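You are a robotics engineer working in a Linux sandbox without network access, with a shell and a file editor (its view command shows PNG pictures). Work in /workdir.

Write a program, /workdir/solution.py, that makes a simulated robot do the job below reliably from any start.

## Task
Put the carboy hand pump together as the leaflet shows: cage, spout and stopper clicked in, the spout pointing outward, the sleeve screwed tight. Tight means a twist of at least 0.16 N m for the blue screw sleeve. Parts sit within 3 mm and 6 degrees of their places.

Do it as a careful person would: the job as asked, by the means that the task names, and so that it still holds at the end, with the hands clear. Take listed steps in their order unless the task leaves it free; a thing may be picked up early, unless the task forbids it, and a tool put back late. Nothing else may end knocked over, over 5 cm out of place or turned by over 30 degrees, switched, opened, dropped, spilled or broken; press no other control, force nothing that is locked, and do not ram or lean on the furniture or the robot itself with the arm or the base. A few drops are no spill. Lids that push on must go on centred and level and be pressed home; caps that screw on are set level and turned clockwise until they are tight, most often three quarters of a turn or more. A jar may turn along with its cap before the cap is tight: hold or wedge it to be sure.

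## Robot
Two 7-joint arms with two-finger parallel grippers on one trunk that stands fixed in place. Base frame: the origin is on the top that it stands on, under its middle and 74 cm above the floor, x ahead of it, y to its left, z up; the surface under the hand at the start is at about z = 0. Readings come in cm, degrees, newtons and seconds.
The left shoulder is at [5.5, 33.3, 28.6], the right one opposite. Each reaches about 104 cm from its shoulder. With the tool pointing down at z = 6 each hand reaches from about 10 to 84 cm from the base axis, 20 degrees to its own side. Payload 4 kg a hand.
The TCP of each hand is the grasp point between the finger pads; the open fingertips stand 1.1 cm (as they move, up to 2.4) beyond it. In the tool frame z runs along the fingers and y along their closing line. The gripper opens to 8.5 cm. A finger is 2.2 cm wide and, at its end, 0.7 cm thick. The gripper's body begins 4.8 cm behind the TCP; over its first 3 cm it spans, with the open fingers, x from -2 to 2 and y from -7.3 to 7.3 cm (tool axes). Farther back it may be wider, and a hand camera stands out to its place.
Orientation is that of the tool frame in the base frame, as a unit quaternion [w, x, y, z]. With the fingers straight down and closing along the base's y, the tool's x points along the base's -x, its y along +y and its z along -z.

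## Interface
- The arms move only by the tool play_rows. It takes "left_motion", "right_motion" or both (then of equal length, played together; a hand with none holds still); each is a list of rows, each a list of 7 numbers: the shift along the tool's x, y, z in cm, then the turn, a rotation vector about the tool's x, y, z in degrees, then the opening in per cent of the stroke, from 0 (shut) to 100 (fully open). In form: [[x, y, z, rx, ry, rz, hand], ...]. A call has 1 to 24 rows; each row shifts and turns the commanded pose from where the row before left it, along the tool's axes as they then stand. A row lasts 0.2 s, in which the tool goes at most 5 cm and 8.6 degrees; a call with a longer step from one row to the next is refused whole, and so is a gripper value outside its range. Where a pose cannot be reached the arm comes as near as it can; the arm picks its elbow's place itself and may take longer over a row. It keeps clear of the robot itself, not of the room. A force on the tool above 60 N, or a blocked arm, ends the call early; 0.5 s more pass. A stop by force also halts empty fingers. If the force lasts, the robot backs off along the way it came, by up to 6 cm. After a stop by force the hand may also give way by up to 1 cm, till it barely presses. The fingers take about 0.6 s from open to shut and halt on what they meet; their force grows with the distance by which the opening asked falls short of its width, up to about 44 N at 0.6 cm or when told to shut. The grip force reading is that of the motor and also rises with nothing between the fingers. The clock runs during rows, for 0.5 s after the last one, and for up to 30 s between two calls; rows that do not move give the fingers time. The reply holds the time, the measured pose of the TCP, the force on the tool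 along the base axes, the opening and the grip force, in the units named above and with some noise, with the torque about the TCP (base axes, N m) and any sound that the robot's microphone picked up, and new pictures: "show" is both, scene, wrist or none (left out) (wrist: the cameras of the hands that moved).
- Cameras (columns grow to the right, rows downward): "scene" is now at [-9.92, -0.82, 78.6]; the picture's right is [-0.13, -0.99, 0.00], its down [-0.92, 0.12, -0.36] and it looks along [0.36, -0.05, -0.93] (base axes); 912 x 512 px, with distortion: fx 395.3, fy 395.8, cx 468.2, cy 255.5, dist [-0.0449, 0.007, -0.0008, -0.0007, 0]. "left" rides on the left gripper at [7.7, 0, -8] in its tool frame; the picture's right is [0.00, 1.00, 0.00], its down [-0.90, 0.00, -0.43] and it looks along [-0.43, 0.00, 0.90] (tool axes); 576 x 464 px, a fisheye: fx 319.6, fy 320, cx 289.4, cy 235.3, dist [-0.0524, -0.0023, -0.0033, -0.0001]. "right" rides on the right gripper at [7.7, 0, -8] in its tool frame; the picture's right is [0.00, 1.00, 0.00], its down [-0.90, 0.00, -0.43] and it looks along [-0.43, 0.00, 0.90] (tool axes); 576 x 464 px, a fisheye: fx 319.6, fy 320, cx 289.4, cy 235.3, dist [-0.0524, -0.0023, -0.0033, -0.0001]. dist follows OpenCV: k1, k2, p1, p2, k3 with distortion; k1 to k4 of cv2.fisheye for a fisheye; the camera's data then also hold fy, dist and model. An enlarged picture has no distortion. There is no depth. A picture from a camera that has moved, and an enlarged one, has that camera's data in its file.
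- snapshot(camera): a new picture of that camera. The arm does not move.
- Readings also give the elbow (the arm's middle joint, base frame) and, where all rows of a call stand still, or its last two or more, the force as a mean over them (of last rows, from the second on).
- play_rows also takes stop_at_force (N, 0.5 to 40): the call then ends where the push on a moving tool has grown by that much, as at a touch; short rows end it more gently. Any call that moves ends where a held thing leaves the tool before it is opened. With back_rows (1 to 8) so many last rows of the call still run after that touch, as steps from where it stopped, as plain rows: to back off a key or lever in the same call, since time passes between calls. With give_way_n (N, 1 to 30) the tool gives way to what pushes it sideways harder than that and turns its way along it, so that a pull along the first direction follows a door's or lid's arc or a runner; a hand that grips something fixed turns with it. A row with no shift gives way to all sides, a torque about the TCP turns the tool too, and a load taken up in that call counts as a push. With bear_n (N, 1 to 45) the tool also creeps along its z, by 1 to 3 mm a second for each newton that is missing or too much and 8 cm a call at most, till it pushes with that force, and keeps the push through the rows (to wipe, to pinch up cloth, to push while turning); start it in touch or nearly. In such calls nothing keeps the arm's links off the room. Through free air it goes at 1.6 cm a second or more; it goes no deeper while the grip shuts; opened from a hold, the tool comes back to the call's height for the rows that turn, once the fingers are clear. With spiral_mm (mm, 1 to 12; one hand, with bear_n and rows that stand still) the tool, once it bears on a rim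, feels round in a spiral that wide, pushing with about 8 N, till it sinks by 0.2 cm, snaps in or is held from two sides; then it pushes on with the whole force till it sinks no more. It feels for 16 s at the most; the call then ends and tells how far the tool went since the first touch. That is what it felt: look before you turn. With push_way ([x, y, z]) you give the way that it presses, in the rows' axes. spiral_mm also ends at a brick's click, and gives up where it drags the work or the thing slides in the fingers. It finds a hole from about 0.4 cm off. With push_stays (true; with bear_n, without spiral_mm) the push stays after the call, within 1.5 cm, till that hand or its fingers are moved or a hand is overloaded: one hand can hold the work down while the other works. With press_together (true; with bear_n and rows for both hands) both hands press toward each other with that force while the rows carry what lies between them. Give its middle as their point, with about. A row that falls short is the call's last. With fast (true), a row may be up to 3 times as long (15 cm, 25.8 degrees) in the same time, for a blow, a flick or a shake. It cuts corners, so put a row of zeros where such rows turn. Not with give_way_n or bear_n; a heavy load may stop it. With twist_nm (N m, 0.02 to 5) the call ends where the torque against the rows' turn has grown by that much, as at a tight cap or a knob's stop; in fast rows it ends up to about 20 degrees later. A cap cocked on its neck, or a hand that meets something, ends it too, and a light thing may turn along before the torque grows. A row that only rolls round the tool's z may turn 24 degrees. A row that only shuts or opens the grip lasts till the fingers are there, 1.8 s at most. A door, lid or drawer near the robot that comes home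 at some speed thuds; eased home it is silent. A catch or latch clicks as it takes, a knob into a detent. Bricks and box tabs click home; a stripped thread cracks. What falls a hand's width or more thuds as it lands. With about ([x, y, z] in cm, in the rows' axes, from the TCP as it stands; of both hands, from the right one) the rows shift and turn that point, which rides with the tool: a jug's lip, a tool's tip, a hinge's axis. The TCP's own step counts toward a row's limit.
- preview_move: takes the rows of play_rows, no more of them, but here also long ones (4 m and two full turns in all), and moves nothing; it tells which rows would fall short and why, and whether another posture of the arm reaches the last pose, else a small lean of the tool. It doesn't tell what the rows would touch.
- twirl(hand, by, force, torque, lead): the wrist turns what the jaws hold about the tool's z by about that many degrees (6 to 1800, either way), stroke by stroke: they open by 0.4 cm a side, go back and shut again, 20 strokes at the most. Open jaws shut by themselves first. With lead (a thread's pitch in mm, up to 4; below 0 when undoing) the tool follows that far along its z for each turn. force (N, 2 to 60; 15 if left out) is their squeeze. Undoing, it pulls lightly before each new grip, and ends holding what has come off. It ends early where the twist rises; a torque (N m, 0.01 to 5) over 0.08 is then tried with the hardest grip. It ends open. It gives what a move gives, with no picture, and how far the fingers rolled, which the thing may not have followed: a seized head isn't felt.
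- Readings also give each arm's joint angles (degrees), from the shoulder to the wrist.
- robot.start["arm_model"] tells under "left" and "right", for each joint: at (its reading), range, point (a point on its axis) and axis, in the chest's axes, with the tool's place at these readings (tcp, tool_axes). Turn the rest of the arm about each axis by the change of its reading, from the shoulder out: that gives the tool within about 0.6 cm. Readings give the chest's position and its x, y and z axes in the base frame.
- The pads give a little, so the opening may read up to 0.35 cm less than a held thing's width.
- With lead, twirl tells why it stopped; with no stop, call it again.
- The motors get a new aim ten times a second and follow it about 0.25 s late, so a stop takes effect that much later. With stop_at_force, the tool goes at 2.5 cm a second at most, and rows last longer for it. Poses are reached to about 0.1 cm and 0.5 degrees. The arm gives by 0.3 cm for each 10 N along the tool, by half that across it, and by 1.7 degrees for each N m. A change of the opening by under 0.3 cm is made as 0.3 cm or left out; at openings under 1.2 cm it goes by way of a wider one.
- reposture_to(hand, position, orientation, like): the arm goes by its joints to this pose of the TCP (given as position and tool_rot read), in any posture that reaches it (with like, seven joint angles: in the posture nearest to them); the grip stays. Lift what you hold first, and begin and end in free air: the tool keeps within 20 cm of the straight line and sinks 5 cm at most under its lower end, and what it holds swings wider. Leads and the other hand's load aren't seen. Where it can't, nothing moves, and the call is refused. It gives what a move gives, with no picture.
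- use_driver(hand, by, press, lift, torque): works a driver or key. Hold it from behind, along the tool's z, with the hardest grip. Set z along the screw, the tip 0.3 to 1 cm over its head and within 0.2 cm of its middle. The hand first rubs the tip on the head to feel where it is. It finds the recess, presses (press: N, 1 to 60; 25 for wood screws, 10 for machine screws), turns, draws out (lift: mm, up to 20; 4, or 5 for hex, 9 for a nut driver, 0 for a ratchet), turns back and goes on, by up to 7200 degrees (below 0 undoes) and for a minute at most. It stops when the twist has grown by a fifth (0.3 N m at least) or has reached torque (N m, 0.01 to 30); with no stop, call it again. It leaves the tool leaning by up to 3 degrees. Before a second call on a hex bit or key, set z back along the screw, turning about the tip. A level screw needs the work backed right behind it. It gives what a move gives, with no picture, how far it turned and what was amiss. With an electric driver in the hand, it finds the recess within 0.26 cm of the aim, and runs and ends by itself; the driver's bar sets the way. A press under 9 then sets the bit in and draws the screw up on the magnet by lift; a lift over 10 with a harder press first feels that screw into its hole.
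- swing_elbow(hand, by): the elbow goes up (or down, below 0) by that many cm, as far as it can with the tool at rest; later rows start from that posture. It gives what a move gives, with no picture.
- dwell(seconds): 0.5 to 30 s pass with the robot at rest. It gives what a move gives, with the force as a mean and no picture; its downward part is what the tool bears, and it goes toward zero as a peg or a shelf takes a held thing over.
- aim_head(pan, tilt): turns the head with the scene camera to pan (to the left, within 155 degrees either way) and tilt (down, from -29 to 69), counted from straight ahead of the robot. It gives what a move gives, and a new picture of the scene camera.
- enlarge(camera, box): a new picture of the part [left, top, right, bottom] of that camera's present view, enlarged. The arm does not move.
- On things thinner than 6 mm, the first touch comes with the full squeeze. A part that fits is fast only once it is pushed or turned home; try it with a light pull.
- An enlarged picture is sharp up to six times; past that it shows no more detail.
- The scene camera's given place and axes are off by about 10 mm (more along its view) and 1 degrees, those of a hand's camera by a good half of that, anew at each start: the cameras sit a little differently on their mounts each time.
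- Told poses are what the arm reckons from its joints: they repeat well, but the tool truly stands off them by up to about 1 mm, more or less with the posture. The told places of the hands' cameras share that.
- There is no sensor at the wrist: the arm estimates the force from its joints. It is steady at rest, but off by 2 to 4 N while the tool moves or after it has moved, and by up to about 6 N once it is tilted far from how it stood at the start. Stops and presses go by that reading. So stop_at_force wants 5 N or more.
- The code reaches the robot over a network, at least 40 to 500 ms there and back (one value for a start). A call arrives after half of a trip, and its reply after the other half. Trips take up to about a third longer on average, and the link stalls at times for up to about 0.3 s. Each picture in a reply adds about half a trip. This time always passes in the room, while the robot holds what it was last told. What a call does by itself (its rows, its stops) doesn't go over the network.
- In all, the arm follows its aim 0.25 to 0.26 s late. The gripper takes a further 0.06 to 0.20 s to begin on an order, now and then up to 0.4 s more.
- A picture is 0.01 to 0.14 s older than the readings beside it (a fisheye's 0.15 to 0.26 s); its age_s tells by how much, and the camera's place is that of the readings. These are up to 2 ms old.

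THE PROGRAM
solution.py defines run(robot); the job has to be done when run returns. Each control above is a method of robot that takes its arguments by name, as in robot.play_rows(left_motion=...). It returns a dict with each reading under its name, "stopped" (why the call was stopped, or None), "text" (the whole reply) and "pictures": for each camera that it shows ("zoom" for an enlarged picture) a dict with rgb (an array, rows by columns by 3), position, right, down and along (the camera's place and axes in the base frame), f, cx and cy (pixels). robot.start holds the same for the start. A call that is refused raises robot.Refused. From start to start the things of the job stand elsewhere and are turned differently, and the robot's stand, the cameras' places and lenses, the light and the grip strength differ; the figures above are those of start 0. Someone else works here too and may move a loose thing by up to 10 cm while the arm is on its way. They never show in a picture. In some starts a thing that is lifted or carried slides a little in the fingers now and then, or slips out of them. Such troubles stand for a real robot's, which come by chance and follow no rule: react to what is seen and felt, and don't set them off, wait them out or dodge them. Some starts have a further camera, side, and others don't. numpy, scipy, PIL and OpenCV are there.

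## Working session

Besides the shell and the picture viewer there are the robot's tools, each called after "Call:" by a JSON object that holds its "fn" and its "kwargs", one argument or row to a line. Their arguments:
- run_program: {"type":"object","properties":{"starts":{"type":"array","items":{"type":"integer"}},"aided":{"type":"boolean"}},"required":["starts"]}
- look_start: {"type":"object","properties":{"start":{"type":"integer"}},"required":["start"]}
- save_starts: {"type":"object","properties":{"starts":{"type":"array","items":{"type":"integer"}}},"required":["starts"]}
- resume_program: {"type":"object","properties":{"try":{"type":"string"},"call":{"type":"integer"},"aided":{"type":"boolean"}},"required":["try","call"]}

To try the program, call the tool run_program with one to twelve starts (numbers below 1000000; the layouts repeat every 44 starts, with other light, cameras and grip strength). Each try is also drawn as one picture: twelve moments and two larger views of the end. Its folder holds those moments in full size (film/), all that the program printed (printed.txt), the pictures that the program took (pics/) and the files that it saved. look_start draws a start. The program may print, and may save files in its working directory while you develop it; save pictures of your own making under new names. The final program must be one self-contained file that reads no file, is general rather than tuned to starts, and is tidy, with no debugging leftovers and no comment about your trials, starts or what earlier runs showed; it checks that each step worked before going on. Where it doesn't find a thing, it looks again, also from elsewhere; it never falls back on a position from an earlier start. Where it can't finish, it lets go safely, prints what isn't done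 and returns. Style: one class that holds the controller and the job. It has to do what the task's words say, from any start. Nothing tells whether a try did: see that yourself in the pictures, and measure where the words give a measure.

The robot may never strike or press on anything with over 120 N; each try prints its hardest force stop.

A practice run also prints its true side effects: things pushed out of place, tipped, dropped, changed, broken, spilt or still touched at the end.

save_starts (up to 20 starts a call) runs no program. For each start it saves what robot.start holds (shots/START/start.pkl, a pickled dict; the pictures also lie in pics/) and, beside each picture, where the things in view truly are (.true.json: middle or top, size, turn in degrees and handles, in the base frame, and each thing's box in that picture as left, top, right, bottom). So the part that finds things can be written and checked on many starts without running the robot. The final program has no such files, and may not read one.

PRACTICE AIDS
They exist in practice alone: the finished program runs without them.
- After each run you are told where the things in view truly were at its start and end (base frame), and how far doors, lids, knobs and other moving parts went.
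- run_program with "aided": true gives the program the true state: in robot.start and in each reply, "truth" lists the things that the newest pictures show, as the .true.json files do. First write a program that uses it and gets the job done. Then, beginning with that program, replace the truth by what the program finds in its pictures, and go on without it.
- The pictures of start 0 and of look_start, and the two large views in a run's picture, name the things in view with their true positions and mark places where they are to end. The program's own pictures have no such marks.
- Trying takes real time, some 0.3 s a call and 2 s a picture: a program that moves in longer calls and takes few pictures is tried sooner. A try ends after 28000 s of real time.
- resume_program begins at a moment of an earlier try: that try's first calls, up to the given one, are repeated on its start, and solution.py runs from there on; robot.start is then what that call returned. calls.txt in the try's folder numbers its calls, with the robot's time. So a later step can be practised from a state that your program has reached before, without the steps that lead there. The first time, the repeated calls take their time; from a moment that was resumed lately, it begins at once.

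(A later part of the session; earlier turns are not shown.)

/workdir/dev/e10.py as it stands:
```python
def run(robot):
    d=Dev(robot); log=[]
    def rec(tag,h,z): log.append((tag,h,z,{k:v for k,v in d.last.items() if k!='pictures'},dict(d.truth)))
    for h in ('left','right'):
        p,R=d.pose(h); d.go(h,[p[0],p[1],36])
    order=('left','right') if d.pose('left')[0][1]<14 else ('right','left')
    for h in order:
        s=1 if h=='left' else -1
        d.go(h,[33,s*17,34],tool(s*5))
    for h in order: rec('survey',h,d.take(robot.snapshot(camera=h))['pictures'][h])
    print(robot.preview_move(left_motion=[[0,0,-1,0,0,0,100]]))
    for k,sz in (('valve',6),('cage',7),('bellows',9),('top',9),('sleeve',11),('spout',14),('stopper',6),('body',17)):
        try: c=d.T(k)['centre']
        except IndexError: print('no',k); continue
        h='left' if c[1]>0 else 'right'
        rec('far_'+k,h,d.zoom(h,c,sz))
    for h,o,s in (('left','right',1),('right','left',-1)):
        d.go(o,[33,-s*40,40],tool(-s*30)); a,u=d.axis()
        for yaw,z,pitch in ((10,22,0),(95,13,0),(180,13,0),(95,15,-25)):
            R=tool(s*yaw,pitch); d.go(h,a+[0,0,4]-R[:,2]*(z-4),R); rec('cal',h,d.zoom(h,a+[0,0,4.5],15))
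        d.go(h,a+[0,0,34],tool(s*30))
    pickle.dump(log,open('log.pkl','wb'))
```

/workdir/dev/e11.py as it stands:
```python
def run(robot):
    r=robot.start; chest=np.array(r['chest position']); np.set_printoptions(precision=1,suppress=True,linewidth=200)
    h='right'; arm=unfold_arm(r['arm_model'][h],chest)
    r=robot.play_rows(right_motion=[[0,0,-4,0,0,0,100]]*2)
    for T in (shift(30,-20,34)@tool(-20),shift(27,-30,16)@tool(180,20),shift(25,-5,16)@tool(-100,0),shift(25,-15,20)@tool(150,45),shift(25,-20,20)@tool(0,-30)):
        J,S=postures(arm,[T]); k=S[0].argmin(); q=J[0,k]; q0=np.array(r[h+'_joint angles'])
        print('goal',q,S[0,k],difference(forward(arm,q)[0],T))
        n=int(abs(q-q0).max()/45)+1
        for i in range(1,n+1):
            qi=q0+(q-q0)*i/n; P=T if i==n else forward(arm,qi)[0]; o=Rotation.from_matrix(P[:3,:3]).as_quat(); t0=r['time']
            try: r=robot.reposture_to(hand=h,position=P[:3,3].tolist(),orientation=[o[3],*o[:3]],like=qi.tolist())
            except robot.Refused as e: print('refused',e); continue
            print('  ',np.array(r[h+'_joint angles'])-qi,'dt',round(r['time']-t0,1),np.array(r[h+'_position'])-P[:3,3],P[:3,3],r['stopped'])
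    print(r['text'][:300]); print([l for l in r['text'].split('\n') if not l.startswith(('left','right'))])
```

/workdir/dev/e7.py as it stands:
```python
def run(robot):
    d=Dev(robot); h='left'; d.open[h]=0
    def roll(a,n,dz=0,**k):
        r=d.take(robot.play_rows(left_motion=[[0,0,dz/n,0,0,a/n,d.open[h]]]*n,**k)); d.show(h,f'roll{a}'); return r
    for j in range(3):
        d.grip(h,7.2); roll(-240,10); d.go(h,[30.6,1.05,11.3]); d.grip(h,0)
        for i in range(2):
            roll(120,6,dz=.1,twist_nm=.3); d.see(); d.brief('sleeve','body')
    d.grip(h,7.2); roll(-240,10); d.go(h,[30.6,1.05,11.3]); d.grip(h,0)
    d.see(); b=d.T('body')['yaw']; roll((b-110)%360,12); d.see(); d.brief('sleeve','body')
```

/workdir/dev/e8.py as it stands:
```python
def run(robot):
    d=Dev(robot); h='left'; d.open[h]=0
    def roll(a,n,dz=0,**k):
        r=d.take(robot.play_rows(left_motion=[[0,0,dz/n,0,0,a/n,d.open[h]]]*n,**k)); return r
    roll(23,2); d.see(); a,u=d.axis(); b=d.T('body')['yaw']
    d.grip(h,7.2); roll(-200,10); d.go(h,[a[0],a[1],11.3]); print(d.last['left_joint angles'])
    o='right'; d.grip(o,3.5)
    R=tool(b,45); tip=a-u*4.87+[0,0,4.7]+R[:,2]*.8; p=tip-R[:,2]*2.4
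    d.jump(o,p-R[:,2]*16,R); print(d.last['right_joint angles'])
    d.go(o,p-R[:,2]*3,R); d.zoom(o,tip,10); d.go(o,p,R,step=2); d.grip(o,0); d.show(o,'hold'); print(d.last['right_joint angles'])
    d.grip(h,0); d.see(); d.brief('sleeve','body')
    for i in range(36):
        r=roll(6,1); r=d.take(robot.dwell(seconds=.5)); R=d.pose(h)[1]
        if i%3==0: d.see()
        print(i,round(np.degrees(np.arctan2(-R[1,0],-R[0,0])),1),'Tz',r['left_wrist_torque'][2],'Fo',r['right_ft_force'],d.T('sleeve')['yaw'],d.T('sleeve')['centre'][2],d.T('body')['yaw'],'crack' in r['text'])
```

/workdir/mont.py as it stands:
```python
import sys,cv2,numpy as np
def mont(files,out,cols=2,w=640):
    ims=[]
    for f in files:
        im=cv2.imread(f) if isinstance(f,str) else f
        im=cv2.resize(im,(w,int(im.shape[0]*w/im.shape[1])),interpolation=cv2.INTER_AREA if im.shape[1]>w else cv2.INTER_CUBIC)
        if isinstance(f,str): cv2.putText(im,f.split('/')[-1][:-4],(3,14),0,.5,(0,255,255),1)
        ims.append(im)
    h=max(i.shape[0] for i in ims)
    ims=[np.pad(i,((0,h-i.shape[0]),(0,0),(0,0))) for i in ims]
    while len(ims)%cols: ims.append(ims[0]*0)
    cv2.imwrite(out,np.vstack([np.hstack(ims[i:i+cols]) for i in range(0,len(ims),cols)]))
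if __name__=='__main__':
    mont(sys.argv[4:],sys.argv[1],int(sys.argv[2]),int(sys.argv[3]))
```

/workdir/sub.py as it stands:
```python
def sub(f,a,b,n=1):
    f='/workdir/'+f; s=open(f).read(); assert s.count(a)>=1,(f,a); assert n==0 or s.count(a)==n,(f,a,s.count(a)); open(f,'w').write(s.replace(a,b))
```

```bash
cd /workdir; sed -n 271,510p src/f_job.py; cat dev/dbg.py mk.py
```

```text
            self.travel(hand, stance.above, stance.hover)
            change = self.look_at(hand, 'body')
            if norm(change[:3]) < .8 and abs(change[5]) < 8:
                return stance, place[0]
        raise Setback(f'the {load.name} cannot be brought to its seat')

    def insert(self, hand, stance):
        """Lines the held part up with its seat by sight and lowers it in, feeling for the hole if it catches."""
        load = self.held[hand]
        spec = PARTS[load.name]
        for attempt in range(3):
            for height in (spec.entry + 1.2, spec.entry + .5):
                self.check_hold(hand)
                self.look_at(hand, 'body')
                seat = twins(load.name, self.poses['body'] @ spec.seat)[stance.index]
                self.glide(hand, raised(seat @ inverse(load.pose), height), .7)
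            target = seat @ inverse(load.pose)
            self.glide(hand, raised(target, spec.entry + .3))
            self.glide(hand, raised(target, -.2), .15, stop_at_force=6)
            if attempt and self.tcp(hand)[2, 3] - target[2, 3] > spec.slack:
                self.bear_down(hand, 9, np.zeros((2, 6)), spiral_mm=2 + attempt)
            if self.tcp(hand)[2, 3] - target[2, 3] < spec.slack:
                return
            self.glide(hand, raised(target, spec.entry + 1.2), .5)
        raise Setback(f'the {load.name} does not go in')

    def seat_error(self, hand, name):
        """How far a part on the pump is seen to be from its seat, in the body's axes."""
        seat = self.fitted[name]
        self.look_at(hand, 'body')
        body = self.poses['body']
        view = self.zoom(hand, carry(body @ seat, SKINS[name]), 1.2)
        others = [solid for each, pose in {'body': np.eye(4), **self.fitted}.items() if each != name
                  for solid in placed(body @ pose, SHAPES[each])]
        slack = [.05, .05, .5, 2, 2, 10 if name == 'spout' else .1]
        fit = max((fit_edges(view, SHAPES[name], raised(body @ seat, height), slack, others=others)
                   for height in (0, .35, .7)), key=lambda each: each.quality)
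        return difference(PARTS[name].seat, inverse(body) @ fit.pose), fit.quality

    # Turning the sleeve and the pump

    def close_on_sleeve(self, hand):
        self.set_jaws(hand, 0)
        if abs(self.width(hand) - PARTS['sleeve'].width) > .35:
            raise Setback('the fingers missed the sleeve')

    def take_sleeve(self, angle):
        """Grips the sleeve so as to roll it clockwise by this angle or a part of it; gives the hand and that roll."""
        pump = spheres(self.surface('body'), .03)
        poses = [twin @ SLEEVE_GRIP.pose for twin in twins('sleeve', self.poses['body'] @ self.fitted['sleeve'])]
        poses = [pose for pose in poses if gripper_gap(pose, 7.6, pump, 0) > .5]
        for roll in angle * np.array([1, .6, .3]):
            options = [(stance.cost + norm(self.tcp(hand)[:3, 3] - stance.pose[:3, 3]) / 40, hand, stance)
                       for hand in OTHER
                       for stance in [self.stance(hand, poses, [7.6], np.r_[self.obstacles(['body']),
                                                  self.parked(OTHER[hand])], 6, roll=roll, least=.5)] if stance]
            if options:
                _, hand, stance = min(options, key=lambda option: option[0])
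                self.park(OTHER[hand])
                self.set_jaws(hand, 7.6)
                target = self.approach_pump(hand, stance)
                self.glide(hand, raised(target, 5))
                self.ease(hand, target)
                self.close_on_sleeve(hand)
                return hand, roll
        raise Setback('no hand can turn the sleeve')

    @staticmethod
    def rolls(angle, step=20):
        """Rows that roll the tool by this angle: clockwise from above, when it points down."""
        count = int(abs(angle) / step) + 1
        return np.tile([0, 0, 0, 0, 0, angle / count], (count, 1))

    def run_down(self, angle):
        """Notes that the sleeve went on by this angle."""
        self.fitted['sleeve'] = shift(z=max(SLEEVE_HOME, self.fitted['sleeve'][2, 3] - angle / 360 * THREAD_PITCH))

    def run_sleeve(self):
        """One long stroke of the sleeve with one hand; tells whether the body has begun to turn along."""
        hand, roll = self.take_sleeve(270)
        self.bear_down(hand, 7, self.rolls(roll))
        self.let_go(hand, 6)
        followed = wrap(-self.look_at(hand, 'body')[5] - roll / 2) + roll / 2
        self.run_down(roll - followed)
        return followed > 20 and self.fitted['sleeve'][2, 3] < SLEEVE_HOME + .5

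    def move_pump(self, goal):
        """Lifts the pump a little by its sleeve and sets it down in this pose."""
        for _ in range(6):
            step = difference(self.poses['body'], goal)
            if norm(step[:3]) < .8 and abs(step[5]) < 5:
                return
            hand, roll = self.take_sleeve(-np.clip(step[5], -170, 170))
            step = np.r_[step[:2], 0, 0, 0, -roll]
            target = nudge(self.tcp(hand), step)
            self.rise(hand, .6)
            self.glide(hand, raised(target, .6), 1)
            self.glide(hand, target, .2, stop_at_force=6)
            self.poses['body'] = nudge(self.poses['body'], step)
            self.let_go(hand, 6)
            self.look_at(hand, 'body')
        raise Setback('the pump does not come along')

    def wind_up(self, hand):
        """One stroke against the steadying hand, which gauges the twist; tells whether the sleeve came tight."""
        other, loads, turned = OTHER[hand], [], 0
        across = self.poses['body'][:3, 1]
        self.close_on_sleeve(hand)
        self.rise(hand, -.12)
        idle = self.force(other) @ across
        while turned < TIGHTENING_STROKE:
            step = 4 if loads and loads[-1] > 1.5 or not loads else 10
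            self.play(hand, self.rolls(step))
            turned += step
            loads.append(self.force(other) @ across - idle)
            if loads[-1] > TIGHT_PUSH:
                break
        self.set_jaws(hand, 7.6)
        self.run_down(turned)
        if loads[-1] <= TIGHT_PUSH:
            self.play(hand, self.rolls(-turned))
            self.rise(hand, .12)
        return loads[-1] > TIGHT_PUSH

    def screw_sleeve(self):
        """Runs the sleeve down till the body turns along, then tightens it against the other hand."""
        any(self.run_sleeve() for _ in range(8))
        plan = self.arrange_empty('sleeve', [SLEEVE_GRIP])
        hand, target = plan.hand, self.take_stand('sleeve', plan, 7.6)
        self.glide(hand, raised(target, 5))
        self.ease(hand, target)
        tight = any(self.wind_up(hand) for _ in range(40))
        self.rise(hand, 6)
        self.let_go(OTHER[hand], 6, along=True)
        self.fitted['sleeve'] = shift(z=SLEEVE_HOME)
        error, _ = self.seat_error(hand, 'sleeve')
        if not tight or error[2] + PARTS['sleeve'].seat[2, 3] > SLEEVE_HOME + .3:
            raise Setback('the sleeve does not screw home')
        self.tight = True

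    # The job

    def fetch(self, name):
        """Takes the part up in a grip that it can be seated with; gives the hand."""
        for _ in range(4):
            plan = self.arrange(name, lambda: self.picks(name))
            if plan:
                self.pick(name, plan.option)
                return plan.hand
            self.relay(name)
        raise Setback(f'the {name} cannot be taken up')

    def fit(self, name):
        """Takes a part to its seat and leaves it there."""
        spec, hand = PARTS[name], self.fetch(name)
        stance, hold = self.carry_to_pump(hand)
        if hold:
            self.steady(OTHER[hand], name, hold)
        snaps = self.snaps
        self.insert(hand, stance)
        if hold and self.snaps == snaps and lean_of(self.tcp(hand)) > 145:
            self.press(hand, 36)
        self.let_go(hand, max(4, np.ptp(SKINS[name][:, 2]) - spec.heights[0] + 2))
        self.fitted[name] = spec.seat
        self.clicked[name] = self.snaps > snaps
        if hold:
            self.let_go(OTHER[hand], 6, along=True)
        self.seat_error(hand, name)

    def step(self, name):
        """Does what is still to do for one part."""
        missing = [each for each in PARTS if each not in self.poses and each not in self.fitted]
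        if missing:
            self.survey(missing)
        if 'body' not in self.poses or name not in self.poses and name not in self.fitted:
            raise Setback('it or the body is not to be seen')
        if name not in self.fitted:
            self.fit(name)
        if name == 'sleeve':
            self.screw_sleeve()
        if PARTS[name].clicks and not self.clicked[name]:
            self.clicked[name] = self.press_with_tips(name)
            if not self.clicked[name]:
                raise Setback('it does not click in')

    def free_hands(self):
        """Sets down whatever the hands hold, opens them and lifts them clear."""
        for hand in sorted(OTHER, key=lambda each: self.held[each] is not None):
            load = self.held[hand]
            if load and self.width(hand) > .5:
                self.rise(hand, max(0, 15 - carry(self.tcp(hand) @ load.pose, SKINS[load.name])[:, 2].min()))
                self.park(OTHER[hand])
                place = self.tcp(hand)[:3, 3] * [1, 1, 0]
                if not any(self.put_down(hand, goal) for goal in self.free_spots(load.name, place)):
                    raise Setback(f'there is no place to set the {load.name} down')
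            elif self.tcp(hand)[2, 3] < 17:
                self.set_jaws(hand, max(self.opening[hand], self.width(hand) + 1))
                self.glide(hand, self.tcp(hand) @ shift(z=-3), 1, stop_at_force=15)
                self.rise(hand, max(0, 17 - self.tcp(hand)[2, 3]))
            self.held[hand] = None
            self.set_jaws(hand, max(self.opening[hand], 4))

    def persist(self, what, action, tries):
        """Does the action, starting afresh after each setback; tells whether it got done."""
        for self.setbacks in range(tries):
            try:
                action()
                return True
            except Setback as trouble:
                print(f'{what}: {trouble}')
            try:
                self.free_hands()
            except Setback as trouble:
                print(f'{what}: {trouble}')
        return False

    def get_ready(self):
        """Lifts the hands over the leaflet, finds the body and calibrates both cameras on it."""
        for hand in OTHER:
            if self.top is None:
                self.rise(hand, max(0, 35 - self.tcp(hand)[2, 3]))
        self.survey(['body'])
        if 'body' not in self.poses or self.leaflet is None:
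            raise Setback('the body or the leaflet is not to be seen')
        for hand in OTHER:
            if not self.mount[hand].any():
                self.calibrate(hand)

    def work(self):
        todo = list(ORDER)
        if self.persist('looking round', self.get_ready, 4):
            while todo and self.persist(todo[0], lambda: self.step(todo[0]), 8):
                todo.pop(0)
        self.persist('drawing back', lambda: [self.park(hand) for hand in OTHER], 2)
        print(f'Not done: {", ".join(todo)}.' if todo else 'The pump is put together.')


def run(robot):
    PumpFitter(robot).work()

# ---- development wrapper ----
import pickle,traceback,zlib,base64,time as _time
np.set_printoptions(precision=2,suppress=True,linewidth=220)
_H={'valve':2,'cage':2.6,'bellows':4.6,'top':3.7,'sleeve':5.3,'stopper':2}
class Debug(PumpFitter):
    def __init__(s,robot):
        s.truth={}; s.wall={}; s.n=0; s.log=[]; s.lines=open('log.txt','w'); s.note(robot.start); super().__init__(robot)
    def say(s,*a):
        print(f'[{s.n}]',*a,file=s.lines,flush=True)
    def note(s,r):
        for t in r.get('truth',[]): s.truth[t['name'].split()[-1] if 'tray' not in t['name'] else t['name']]=t
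    def true(s,k):
        t=s.truth.get(k)
        if t is None: return None
        c=np.array(t['centre'],float)
        if k=='body': return shift(c[0],c[1],0)@spin(z=t['yaw'])@shift(-.415)
        if k=='spout': return shift(c[0],c[1],t['foot_top_z'][0])@spin(z=t['yaw'])@shift(-3.15)
        return shift(*c)@spin(z=t['yaw'])@spin(x=-t['tilt'])@shift(z=-_H[k]/2)
    def err(s,k,pose):
        T=s.true(k)
        if T is None: return ''
        if k in _H: return f"err {carry(pose,[0,0,_H[k]/2])-s.truth[k]['centre']} tilt {lean_of(pose):.0f}/{s.truth[k]['tilt']}"
        return f'err {difference(T,pose)[[0,1,2,5]]}'
    def call(s,control,**a):
        s.n+=1; t=_time.time()
        try: r=super().call(control,**a)
        except Setback as e: s.say('REFUSED',e); raise
        w=s.wall.setdefault(control,[0,0]); w[0]+=1; w[1]+=_time.time()-t
        s.note(r)
        extra=[l[:110] for l in r['text'].split('\n') if l.startswith(('heard','stopped')) and 'changed by as much' not in l]
        if extra: s.say(control,{k:v for k,v in a.items() if 'motion' not in k and k!='push_way'},extra)
        return r
    def view(s,hand,picture):
        v=super().view(hand,picture); v.n=s.n; v.k=s.k=getattr(s,'k',-1)+1; return v
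    def keep(s,kind,name,view,pose,fit):
        s.log.append(dict(kind=kind,name=name,n=view.n,pose=pose,view={k:v for k,v in vars(view).items() if k not in('rgb','valid','maps')},gain=s.gains[view.hand],truth=s.true(name),fitted=dict(s.fitted),held={h:l and (l.name,s.tcp(h)@l.pose) for h,l in s.held.items()},q=fit and fit.quality))
    def recognise(s,view,name,guesses,reach,slack=None):
        f=super().recognise(view,name,guesses,reach,slack)
        if f: s.say(f'see#{view.k}',view.hand[0],name,len(guesses),f.pose[:3,3],f'yaw {yaw_of(f.pose):.0f} lean {lean_of(f.pose):.0f} q {f.quality:.2f} share {f.share:.2f} sc {f.score:.1f}',s.err(name,f.pose))
        elif len(guesses)==1: s.say(f'unseen#{view.k}',name)
        s.keep('see',name,view,f.pose if f else guesses[0],f)
        return f
    def find_furniture(s,views):
        super().find_furniture(views)
        s.say('leaflet',None if s.leaflet is None else (s.leaflet[:2,3],round(yaw_of(s.leaflet))),'trays',[(t[:2,3],round(yaw_of(t))) for t in s.trays],[(t['centre'][:2],t['yaw']) for k,t in s.truth.items() if 'tray' in k or k=='leaflet'])
    def calibrate(s,hand):
        super().calibrate(hand); s.say('mount',hand,s.mount[hand],s.err('body',s.poses['body']))
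    def route(s,hand,goal):
        t=_time.process_time(); p=super().route(hand,goal)
        s.say('route',hand,forward(s.arms[hand],goal)[0][:3,3],np.round(goal).astype(int),p and len(p),f'{_time.process_time()-t:.1f}s')
        return p
    def plan(s,name,options,reluctance=1):
        t=_time.process_time(); p=super().plan(name,options,reluctance)
        s.say('PLAN',name,len(options),p and (p.hand,f'cost {p.cost:.1f} pitch {180-lean_of(p.option.grip.pose):.0f}',p.option.grip.pose[:3,3],None if p.body is None else difference(s.poses['body'],p.body)[[0,1,5]],p.hold and p.hold.index),f'{_time.process_time()-t:.1f}s')
        return p
    def pick(s,name,way):
        s.say('PICK',name,way.hand,f'open {way.opening:.1f} pitch {180-lean_of(way.grip.pose):.0f} lean {180-lean_of(way.stance.pose):.0f}'); super().pick(name,way)
    def put_down(s,hand,goal):
        r=super().put_down(hand,goal)
        if r: s.say('PUT',goal[:3,3],round(lean_of(goal)))
        return r
    def move_pump(s,goal):
        super().move_pump(goal); s.say('MOVED',difference(goal,s.poses['body']))
    def fit_held(s,view,name,pose):
        f=super().fit_held(view,name,pose); I=inverse(view.tcp)
        s.say(f'held#{view.k}',name,f'w {view.width}',f and (difference(I@pose,I@f.pose),f'q {f.quality:.2f}',s.err(name,f.pose)))
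        s.keep('held',name,view,f.pose if f else pose,f); s.log[-1]['prior']=pose
        return f
    def glide(s,hand,target,step=2.,**o):
        r=super().glide(hand,target,step,**o); d=difference(target,s.tcp(hand))
        if r or norm(d[:3])>.25 or step<.3: s.say('glide',hand,'STOP' if r else '','off',d[:3],'F',s.force(hand),'w',s.width(hand))
        return r
    def bear_down(s,hand,force,*a,**o):
        z=s.tcp(hand)[:3,3]; r=super().bear_down(hand,force,*a,**o); s.say('bear',hand,force,o,'moved',s.tcp(hand)[:3,3]-z,'F',s.force(hand),'other',s.force(OTHER[hand])); return r
    def seat_error(s,hand,name):
        r=super().seat_error(hand,name); t=s.truth.get(name); b=s.true('body')
        s.say('SEAT',name,r,t and ('true',carry(inverse(b),t['centre']),t['tilt'],'yaw',wrap(t['yaw']-s.truth['body']['yaw']),'bodytilt',s.truth['body']['tilt'])); return r
    def run_sleeve(s):
        r=super().run_sleeve(); s.say('RUN',r,s.fitted['sleeve'][2,3],s.truth.get('sleeve',{}).get('centre')); return r
    def play(s,hand,steps,**o):
        r=super().play(hand,steps,**o)
        if getattr(s,'winding',0) and len(steps)==1 and steps[0][5]>1: s.winding.append((round(float(steps[0][5])),round(float(s.force(OTHER[hand])@s.poses['body'][:3,1]),1),s.state[hand+'_wrist_torque'][2]))
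        return r
    def wind_up(s,hand):
        s.winding=[0]; r=super().wind_up(hand); s.say('WIND',r,s.winding[1:]); s.winding=0; return r
    def checkpoint(s):
        d={k:v for k,v in vars(s).items() if k not in('robot','state','log','lines','wall','arms')}
        d['lens']={h:Record(**{k:(v.shape if k=='rgb' else v) for k,v in vars(l).items() if k not in('valid','maps')}) for h,l in s.lens.items()}
        pickle.dump(d,open(f'state_{s.n}.pkl','wb'))
    def step(s,name):
        s.say('STEP',name); s.checkpoint(); super().step(name)
    def get_ready(s):
        if not RESUME: super().get_ready()
    def free_hands(s):
        s.say('SETBACK'); super().free_hands()
import builtins
def run(robot):
    t0=_time.time(); c0=_time.process_time()
    if RESUME:
        st=pickle.loads(zlib.decompress(base64.b64decode(RESUME))); robot.start.setdefault('arm_model',st.pop('arm_model'))
    d=globals().get('Trial',Debug)(robot)
    if RESUME:
        vars(d).update(st); d.k=-1; d.note(robot.start)
        for l in d.lens.values(): l.rgb=np.zeros(l.rgb,np.float32)
    def pr(*a): builtins.print(f'[{d.n}]',*a); d.say('PRINT',*a)
    globals()['print']=lambda *a,**k: builtins.print(*a,**k) if k else pr(*a)
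    try: d.work()
    except Exception: print(traceback.format_exc()[-900:])
    d.say('WALL',{k:(n,round(t)) for k,(n,t) in d.wall.items()},'total',round(_time.time()-t0),'cpu',round(_time.process_time()-c0))
    pickle.dump(d.log,open('log.pkl','wb'))
# mk.py [-x experiment.py] [RUN CALL]: builds solution.py with the debug wrapper
import sys,glob,pickle,zlib,base64,subprocess
a=sys.argv[1:]; extra=''
if a[:1]==['-x']: extra=open(a[1]).read(); a=a[2:]
res=None
if a:
    st=pickle.load(open(f'/workdir/runs/{a[0]}/state_{a[1]}.pkl','rb')); n=int(a[0].split('start')[1])
    st['arm_model']=pickle.load(open('/workdir/shots/0/start.pkl','rb'))['arm_model']
    res=base64.b64encode(zlib.compress(pickle.dumps(st))).decode()
open('/workdir/solution.py','w').write(''.join(open(f).read() for f in sorted(glob.glob('/workdir/src/*.py')))+f'\nRESUME={res!r}\n'+open('/workdir/dev/dbg.py').read()+extra)
subprocess.run(['python3','-c','import solution'],cwd='/workdir')
```

```bash
cd /workdir; cat dev/rp.py dev/rect2.py dev/x1.py dev/show.py; ls runs; ls runs/019_start2 runs/019_start2/pics | head -60; cat runs/019_start2/log.txt | cut -c1-200
```

```text
import pickle,sys,numpy as np,cv2,glob,json,os
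sys.path.insert(0,'/workdir')
from mont import mont
np.set_printoptions(precision=2,suppress=True,linewidth=200)
open('/tmp/all_src.py','w').write(_src:=''.join(open(f).read() for f in sorted(glob.glob('/workdir/src/*.py'))))
exec(compile(_src,'/tmp/all_src.py','exec'))
def files(run): return [f for f in sorted(glob.glob(f'/workdir/runs/{run}/pics/*.png'),key=lambda f:int(os.path.basename(f).split('_')[0])) if not os.path.basename(f).startswith('000')]
def entries(run):
    F=files(run)
    for e in pickle.load(open(f'/workdir/runs/{run}/log.pkl','rb')):
        e['file']=F[e['view']['k']] if 'k' in e['view'] else None; e['run']=run
        yield e
def view_of(e):
    return Record(**e['view'],rgb=np.float32(cv2.imread(e['file'])[...,::-1]*e['gain']))
def overlay(view,fit,scale=1,text=''):
    im=np.uint8(np.clip(view.rgb[...,::-1],0,255)).copy(); im=cv2.resize(im,None,fx=scale,fy=scale,interpolation=cv2.INTER_CUBIC)
    if hasattr(fit,'points'):
        for p,h in zip(project(view,carry(fit.pose,fit.points)),fit.hit):
            cv2.circle(im,tuple(np.int32(((p+.5)*scale-.5)*16)),20,(0,255,0) if h>.5 else (0,200,255),-1,cv2.LINE_AA,4)
    cv2.putText(im,text,(4,22),0,.7,(0,255,255),2)
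    return im
def solids_of(e):
    return SHAPES[e['name']]+([s for n,T in e['fitted'].items() for s in placed(T,SHAPES[n])] if e['name']=='body' else [])
def others_of(e):
    return [s for l in e['held'].values() if l and l[0]!=e['name'] for s in placed(l[1],SHAPES[l[0]])]
from rp import *
def rectify(e,xr,zr,res=.012,plane=None):
    v=view_of(e); T=e['pose'].copy(); T[2,3]=e['prior'][2,3]
    if e['name']!='spout':
        d=T[:3,3]-v.eye[:3,3]; T=shift(*T[:3,3])@spin(z=np.degrees(np.arctan2(d[1],d[0]))-90)
    X,Z=np.meshgrid(np.arange(*xr,res),np.arange(*zr,res)[::-1])
    im=cv2.remap(np.uint8(np.clip(v.rgb[...,::-1],0,255)),np.float32(project(v,carry(T,np.stack([X,0*X,Z],-1)))),None,cv2.INTER_CUBIC)
    f=lambda x,z:(int(round((x-xr[0])/res)),int(round((zr[1]-z)/res))-1)
    for x in np.arange(np.ceil(xr[0]),xr[1]):
        for z in np.arange(np.ceil(zr[0]),zr[1]): cv2.drawMarker(im,f(x,z),(0,255,255),cv2.MARKER_CROSS,7)
    P,_=contours(SHAPES[e['name']],carry(inverse(e['pose']),v.eye[:3,3]),.15); P=carry(e['pose'],P); P=P[~behind_solids(P,v.eye[:3,3],placed(e['pose'],SHAPES[e['name']]))]
    I=inverse(T); c=carry(I,v.eye[:3,3]); P=carry(I,P); P=c+(P-c)*(c[1]/(c[1]-P[:,1:2]))
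    for p in P: cv2.circle(im,f(p[0],p[2]),1,(0,255,0),-1)
    return im
if __name__=='__main__':
    ims=[]
    for i,e in enumerate(entries('019_start2')):
        if e['name']=='spout': cv2.imwrite(f'/tmp/sp{i}.png',rectify(e,(-7.5,8.5),(-1,9),.0125))
        else:
            h=np.ptp(SKINS[e['name']][:,2]); w=max(h/2+.7,SKINS[e['name']][:,0].max()+.4); cv2.imwrite(f'/tmp/r{i}.png',rectify(e,(-w,w),(h/2-w,h/2+w),w/250)); ims.append(f'/tmp/r{i}.png')
    os.system('python3 /workdir/mont.py /tmp/m.png 3 500 '+' '.join(ims)+'; python3 /workdir/mont.py /tmp/m2.png 1 1280 /tmp/sp?.png')
class Trial(Debug):
    def work(s):
        s.top=np.ones((200,280),np.uint8)
        s.mount={'right':np.array([-0.38,0.3,-0.29,-0.58,0.45,0.2]),'left':np.array([-0.26,-0.02,-0.56,-0.02,0.65,0.43])}
        s.leaflet=shift(44.5,-8); s.trays=[shift(29,-28.6)@spin(z=12),shift(27.8,17.7)@spin(z=2)]
        s.poses={'body':shift(29.86,-3.7)@spin(z=151),'valve':shift(31.3,14.3,.4),'bellows':shift(31.6,22.6,.4),'top':shift(21.9,-26,.4),'cage':shift(21.6,18.8,.4),'sleeve':shift(32.9,-26.5,.4),'stopper':shift(22.1,-34.9,.6)}
        s.note_pose('spout',shift(28.12,-33.75,.5)@spin(z=12))
        for h in OTHER: s.snapshot(h)
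        for name,want in (('top',2),('spout',2),('stopper',1),('valve',1),('cage',1),('bellows',1)):
            done=[]
            for hand in ('left','right') if name!='stopper' else ('right',):
                mid=s.surface(name).mean(0); dist=11 if name=='spout' else 6.5
                H=[h for h in (range(0,360,15) if name!='spout' else (102,-78,92,112,-68,-88)) if all(abs(wrap(h-d))>70 for d in done)]
                for pitch in (50,40,30):
                    st=s.stance(hand,[shift(*mid)@tool(h,pitch)@shift(-.8 if name!='spout' else 1,0,-dist) for h in H],[STROKE],np.r_[s.obstacles(),s.parked(OTHER[hand])],1,least=.8)
                    if st: break
                if st and len(done)<want:
                    try:
                        s.park(OTHER[hand]); s.travel(hand,st.joints,st.pose); done.append(H[st.index])
                        v=s.zoom(hand,s.surface(name),1.0); s.recognise(v,name,[s.poses[name]],1); s.log[-1]['prior']=s.poses[name]
                    except Setback as e: print(e)
from rp import *
def show(run,ks,cols=4,size=400):
    E={}
    for e in entries(run): E.setdefault(e['view']['k'],[]).append(e)
    ims=[]; F=files(run)
    for k in ks:
        if k not in E: im=cv2.imread(F[k])
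        else:
            e=max(E[k],key=lambda e:e['q'] or 0); v=view_of(e)
            f=fit_edges(v,solids_of(e),e['pose'],[1e-3]*6,others=others_of(e),reach=.05)
            im=overlay(v,f,size*1.5/v.rgb.shape[0],f"{e['name']} {e['q'] or 0:.2f}")
        cv2.imwrite(f'/tmp/k{k}.png',im); ims.append(f'/tmp/k{k}.png')
    os.system(f'python3 /workdir/mont.py /tmp/m.png {cols} {size} '+' '.join(ims))
if __name__=='__main__': show(sys.argv[1],list(map(int,sys.argv[4:])),int(sys.argv[2]),int(sys.argv[3]))
002_start1
004_start0
005_start0
006_start6
007_start6
008_start6
009_start6
010_start6
011_start6
012_start6
013_start6
014_start6
015_start0
015_start1
015_start10
015_start13
015_start2
015_start5
015_start7
015_start8
016_start0
017_start0
017_start13
017_start5
017_start7
018_start2
019_start2
runs/019_start2:
calls.txt
film
film.png
log.pkl
log.txt
pics
printed.txt
solution.py

runs/019_start2/pics:
092_zoom.json
092_zoom.png
093_left.json
093_left.png
094_right.json
094_right.png
105_zoom.json
105_zoom.png
116_zoom.json
116_zoom.png
126_zoom.json
126_zoom.png
136_zoom.json
136_zoom.png
138_zoom.json
138_zoom.png
146_zoom.json
146_zoom.png
151_zoom.json
151_zoom.png
156_zoom.json
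156_zoom.png
[2] route right [ 27.99 -32.87  36.  ] [  0 -13   0 108   0  85  50] 2 0.0s
[4] route left [ 20.53 -21.25   7.46] [  47   53  -39  129  -23  -51 -140] 2 0.1s
[10] unseen#2 top
[10] route left [28.   32.88 36.  ] [  0 -13   0 108   0  85  50] 3 0.1s
[15] route right [ 25.7  -23.65   6.79] [ 28  51   0 105   2  74   1] 2 0.0s
[19] unseen#3 top
[19] route right [ 27.99 -32.87  36.  ] [  0 -13   0 108   0  85  50] 2 0.0s
[22] route left [ 29.45 -24.68  11.25] [ 72  43  22 115  56 -43 142] 3 0.1s
[28] see#4 l spout 1 [ 28.02 -33.85   0.54] yaw 10 lean 0 q 0.62 share 0.48 sc 8.7 err [-0.1  -0.09  0.04 -1.62]
[28] route left [28.   32.88 36.  ] [  0 -13   0 108   0  85  50] 3 0.1s
[33] route right [ 33.18 -41.73  11.58] [-41  46   0 101 -21  80 -15] 2 0.0s
[36] see#5 r spout 1 [ 27.98 -33.55   0.52] yaw 14 lean 0 q 0.64 share 0.18 sc 9.3 err [-0.14  0.2   0.02  1.66]
[36] route right [ 23.36 -39.14   6.4 ] [-51  47   0 121 -21  61  -5] 2 0.0s
[38] see#6 r stopper 1 [ 22.08 -34.7    0.6 ] yaw 0 lean 0 q 0.67 share 0.56 sc 2.5 err [-0.02  0.2   0.  ] tilt 0/0
[38] route right [ 27.99 -32.87  36.  ] [  0 -13   0 108   0  85  50] 2 0.0s
[41] route left [32.51 18.5   6.17] [-15  47   0 128 -57  53  -6] 2 0.1s
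[45] unseen#7 valve
[45] route left [24.66 15.55  6.5 ] [44 53  0 97  1 80  1] 4 0.1s
[50] unseen#8 cage
[50] route left [32.65 18.21  7.49] [49 53  0 96 20 79 14] 4 0.0s
[54] unseen#9 bellows
[54] WALL {'snapshot': (2, 2), 'reposture_to': (44, 69), 'enlarge': (8, 7)} total 81 cpu 2
```

```bash
cd /workdir; python3 - <<'E'
from sub import sub
sub('dev/rp.py',"def files(run): return [f for f in sorted(glob.glob(f'/workdir/runs/{run}/pics/*.png'),key=lambda f:int(os.path.basename(f).split('_')[0])) if not os.path.basename(f).startswith('000')]",
"""def files(run):
    F=sorted(glob.glob(f'/workdir/runs/{run}/pics/*.png'),key=lambda f:int(os.path.basename(f).split('_')[0]))
    first=os.path.basename(F[0]).split('_')[0]
    resumed='RESUME=None' not in open(f'/workdir/runs/{run}/solution.py').read() and first!='000' and not os.path.exists(f'/workdir/runs/{run}/nofirst')
    return [f for f in F if not os.path.basename(f).startswith(first if resumed or run=='019_start2' else '000')]""")
E
grep -c RESUME runs/019_start2/solution.py; grep -n "^RESUME" runs/019_start2/solution.py | cut -c1-50; cd dev; python3 rect2.py
```

```text
5
1568:RESUME=None
```

View /tmp/m.png

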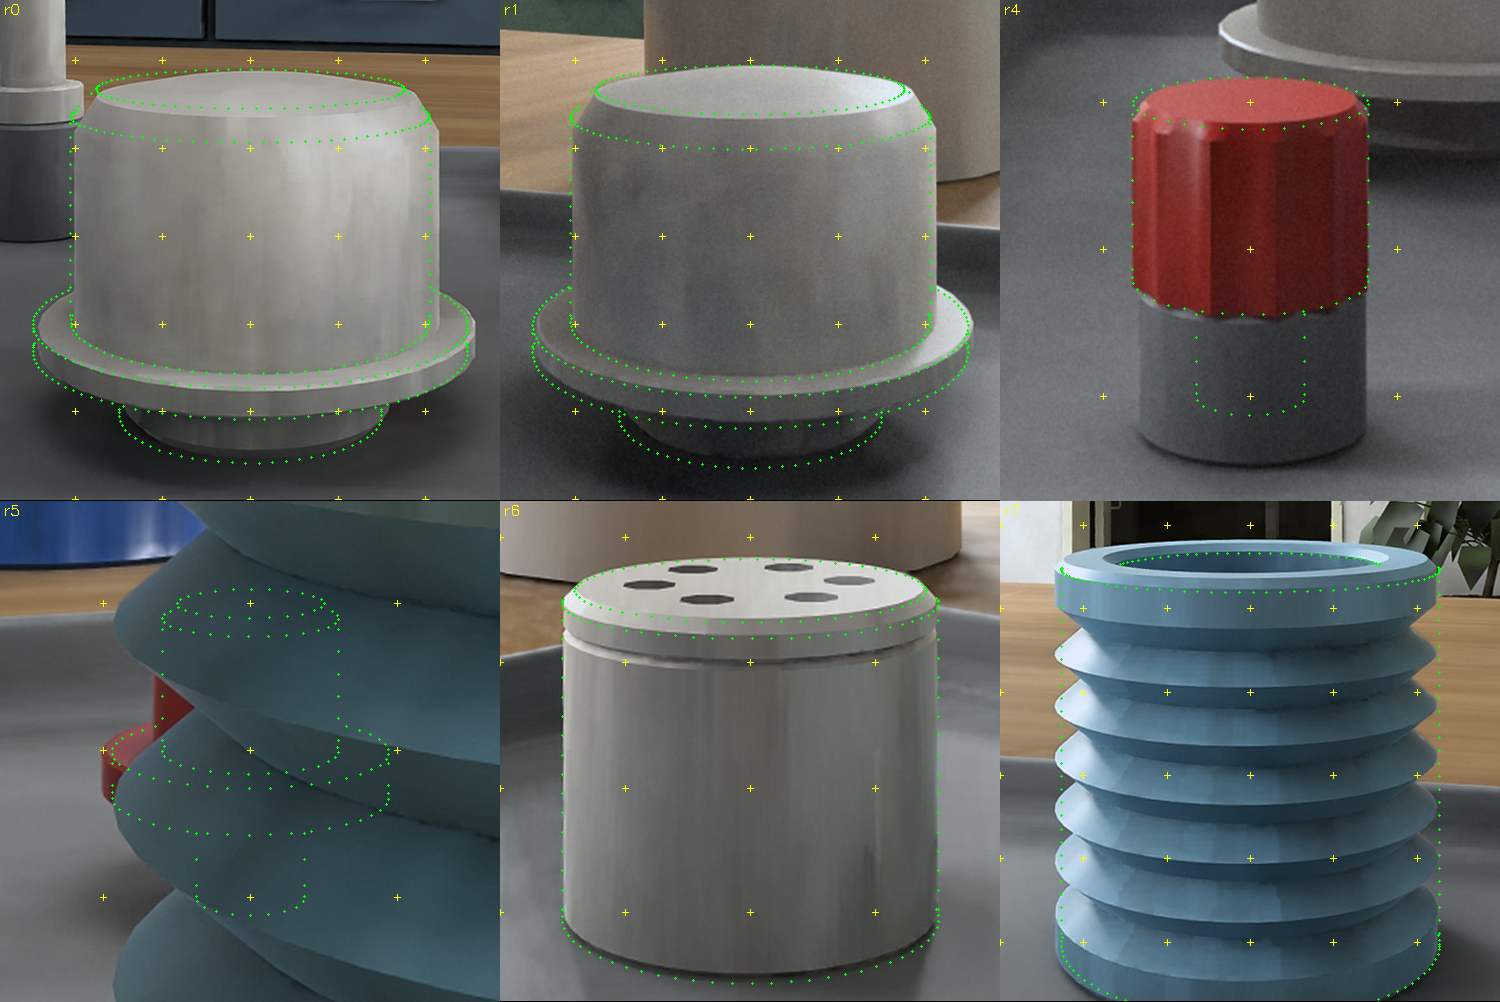

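View /tmp/m2.png

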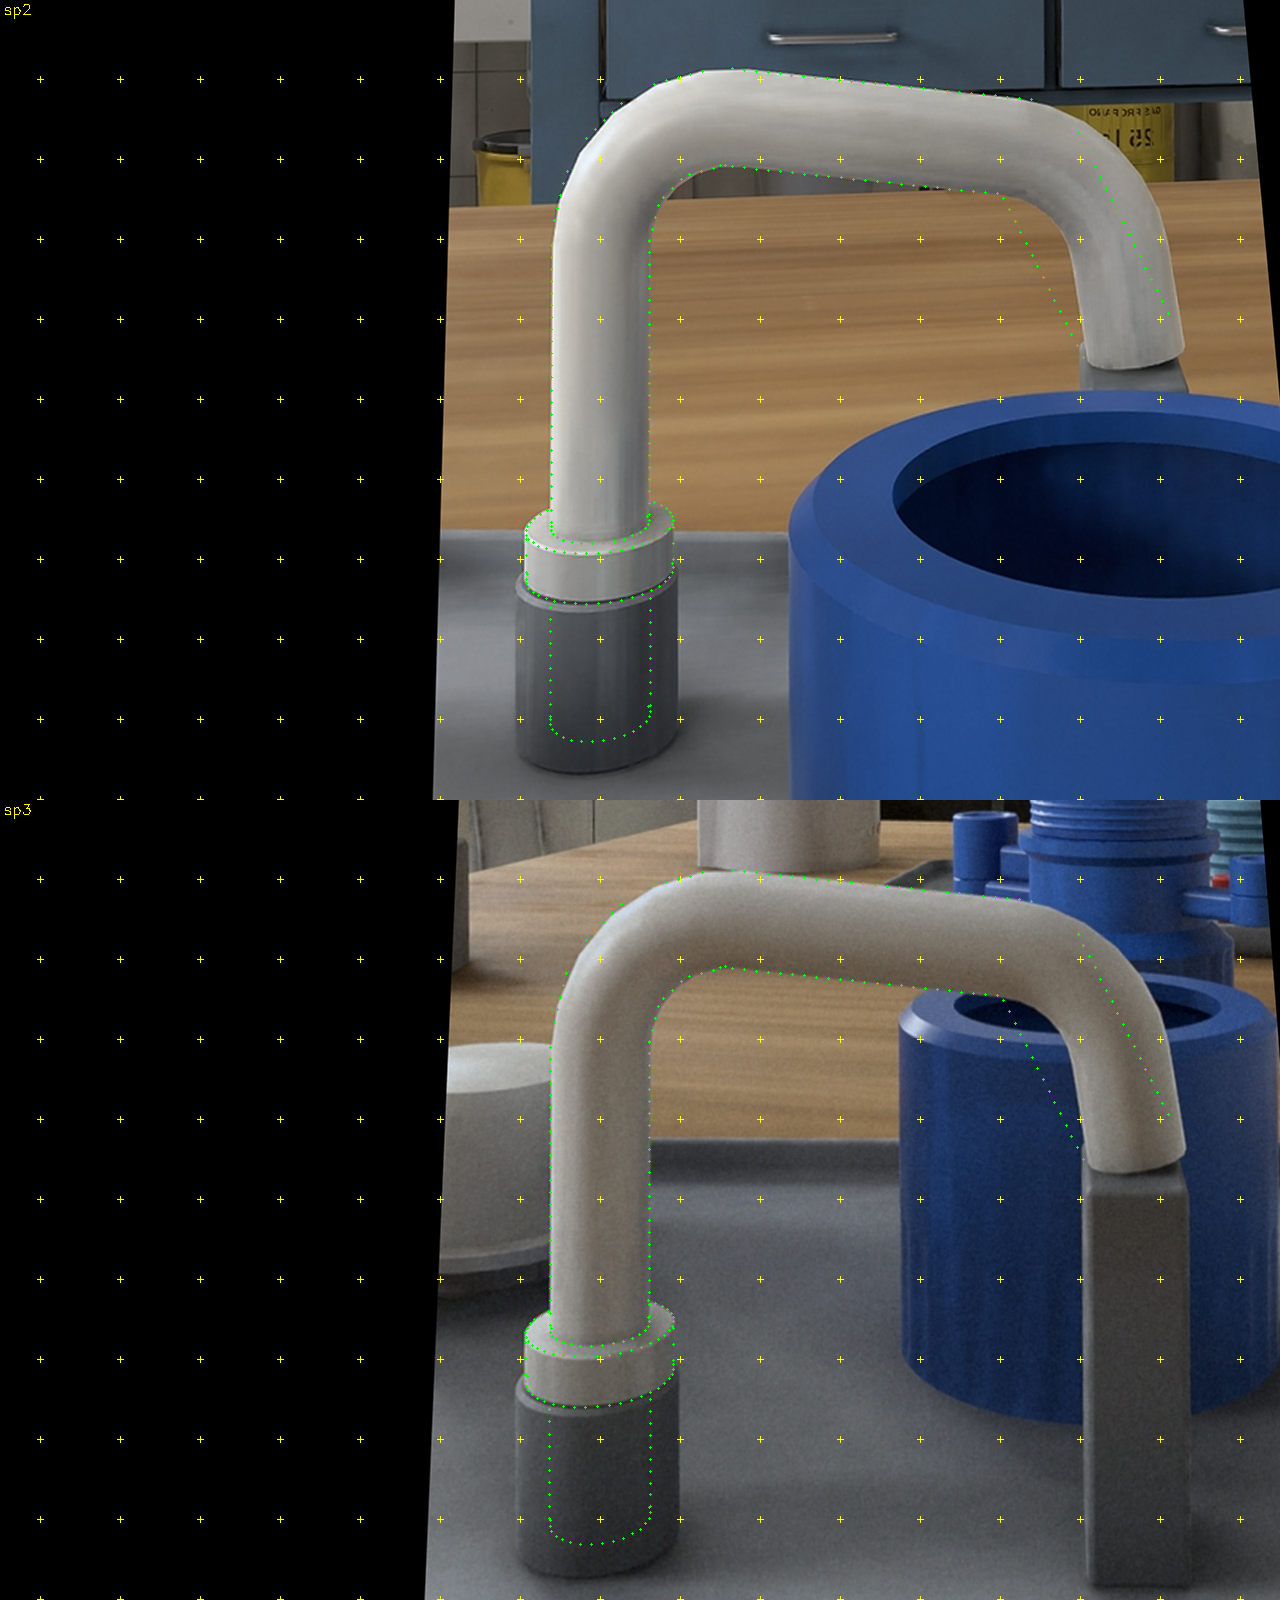

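```bash
cd /workdir; grep -l -i spout dev/e*.py; grep -n -i -A14 "spout" dev/e7.py dev/e8.py dev/e9.py dev/e10.py dev/e11.py | cut -c1-220 | head -90; grep -n "spout" runs/018_start2/log.txt | cut -c1-220 | head -40
```

```text
dev/e10.py
dev/e3.py
dev/e9.py
dev/e9.py:13:    d.grip(h,3); c=np.array(d.T('spout')['centre']); s=np.array([27.55,-24.2,0])
dev/e9.py:14:    Y=tool(2); d.jump(h,s+[0,0,18],Y); d.go(h,s+[0,0,14],Y); Z(c,12,'spout'); st=np.array(d.T('stopper')['centre']); Z(st,4,'stopper')
dev/e9.py:15:    d.go(h,s+[0,0,5.6],Y,step=2); d.grip(h,0); d.show(h,'spout'); Z(s+[0,0,4],10,'spoutheld'); off=5.1
dev/e9.py-16-    d.go(h,s+[0,0,20]); d.see(); a,u=d.axis(); b=d.T('body')['yaw']; t=a+u*5.44
dev/e9.py:17:    d.go(h,t+[0,0,22],tool(b)); d.go(h,t+[0,0,off+7.2]); d.see(); d.brief('spout','body'); robot.snapshot(camera=h); print(d.last['left_joint angles'])
dev/e9.py-18-    d.down(h,3.2,n=16,stop_at_force=6); d.show(h,'touch'); print('bottom',d.pose(h)[0][2]-off)
dev/e9.py-19-    for f in (10,15,20,25,30,35,40,45):
dev/e9.py:20:        r=d.still(h,3,bear_n=f); d.show(h,f'bear{f}'); d.see(); d.brief('spout','body')
dev/e9.py-21-        if 'heard' in r['text']: break
dev/e9.py:22:    d.grip(h,3); d.go(h,t+[0,0,22]); d.see(); d.brief('spout','body')
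dev/e9.py-23-    d.go(h,st+[0,0,22],tool(60)); d.go(h,st+[0,0,8],tool(74,10)); d.see(); st=np.array(d.T('stopper')['centre']); Z(st,4,'stopper'); d.go(h,st+[0,0,8],tool(120,10)); Z(st,4,'stopper'); d.go(h,st+[0,0,8],tool
dev/e9.py-24-    pickle.dump(log,open('log.pkl','wb'))
--
dev/e10.py:12:    for k,sz in (('valve',6),('cage',7),('bellows',9),('top',9),('sleeve',11),('spout',14),('stopper',6),('body',17)):
dev/e10.py-13-        try: c=d.T(k)['centre']
dev/e10.py-14-        except IndexError: print('no',k); continue
dev/e10.py-15-        h='left' if c[1]>0 else 'right'
dev/e10.py-16-        rec('far_'+k,h,d.zoom(h,c,sz))
dev/e10.py-17-    for h,o,s in (('left','right',1),('right','left',-1)):
dev/e10.py-18-        d.go(o,[33,-s*40,40],tool(-s*30)); a,u=d.axis()
dev/e10.py-19-        for yaw,z,pitch in ((10,22,0),(95,13,0),(180,13,0),(95,15,-25)):
dev/e10.py-20-            R=tool(s*yaw,pitch); d.go(h,a+[0,0,4]-R[:,2]*(z-4),R); rec('cal',h,d.zoom(h,a+[0,0,4.5],15))
dev/e10.py-21-        d.go(h,a+[0,0,34],tool(s*30))
dev/e10.py-22-    pickle.dump(log,open('log.pkl','wb'))
37:[67] see#27 r spout 72 [ 28.07 -33.87   0.44] yaw 11 lean 0 q 0.74 share 0.62 sc 12.0 err [-0.05 -0.12 -0.06 -0.56]
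38:[68] see#28 r spout 72 [ 28.08 -33.87   0.44] yaw 11 lean 0 q 0.73 share 0.55 sc 12.3 err [-0.04 -0.12 -0.06 -0.5 ]
223:[409] PLAN spout 41 ('right', 'cost 2.0 pitch 15', array([ 0.14, -0.  ,  5.15]), array([ 0.,  0., 45.]), 4) 0.8s
232:[424] PLAN spout 41 ('right', 'cost 0.8 pitch 15', array([ 0.14, -0.  ,  5.15]), None, 4) 0.1s
233:[424] PICK spout right open 2.5 pitch 15 lean 15
235:[429] see#123 r spout 1 [ 28.37 -33.59   0.65] yaw 12 lean 0 q 0.90 share 0.58 sc 7.2 err [ 0.25  0.17  0.15 -0.4 ]
236:[434] held#124 spout w 1.21 (array([ 0.03,  0.04, -0.02,  0.11,  0.2 ,  0.51]), 'q 0.83', 'err [0.37 0.04 0.02 0.08]')
242:[446] held#127 spout w 1.21 (array([ 0.02, -0.02,  0.  ,  0.06, -0.16,  0.01]), 'q 0.90', 'err [ 0.01 -0.42  0.17  0.3 ]')
244:[449] held#129 spout w 1.21 (array([-0.03, -0.01, -0.01,  0.04, -0.07,  0.03]), 'q 0.89', 'err [ 0.05 -0.38  0.13 -0.21]')
248:[455] held#131 spout w 1.21 (array([ 0.  ,  0.02,  0.01,  0.09, -0.19,  0.02]), 'q 0.89', 'err [ 0.   -0.35  0.13  0.31]')
251:[458] held#133 spout w 1.21 (array([-0.05, -0.03, -0.  ,  0.03, -0.11, -0.01]), 'q 0.89', 'err [ 0.04 -0.32  0.09  0.09]')
264:[474] SEAT spout (array([ 0.02, -0.04,  0.3 ,  0.49,  1.75,  1.55]), np.float64(0.8477153833939961)) ('true', array([8.61, 0.24, 8.5 ]), 0, 'yaw', 4.0, 'bodytilt', 0)
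```

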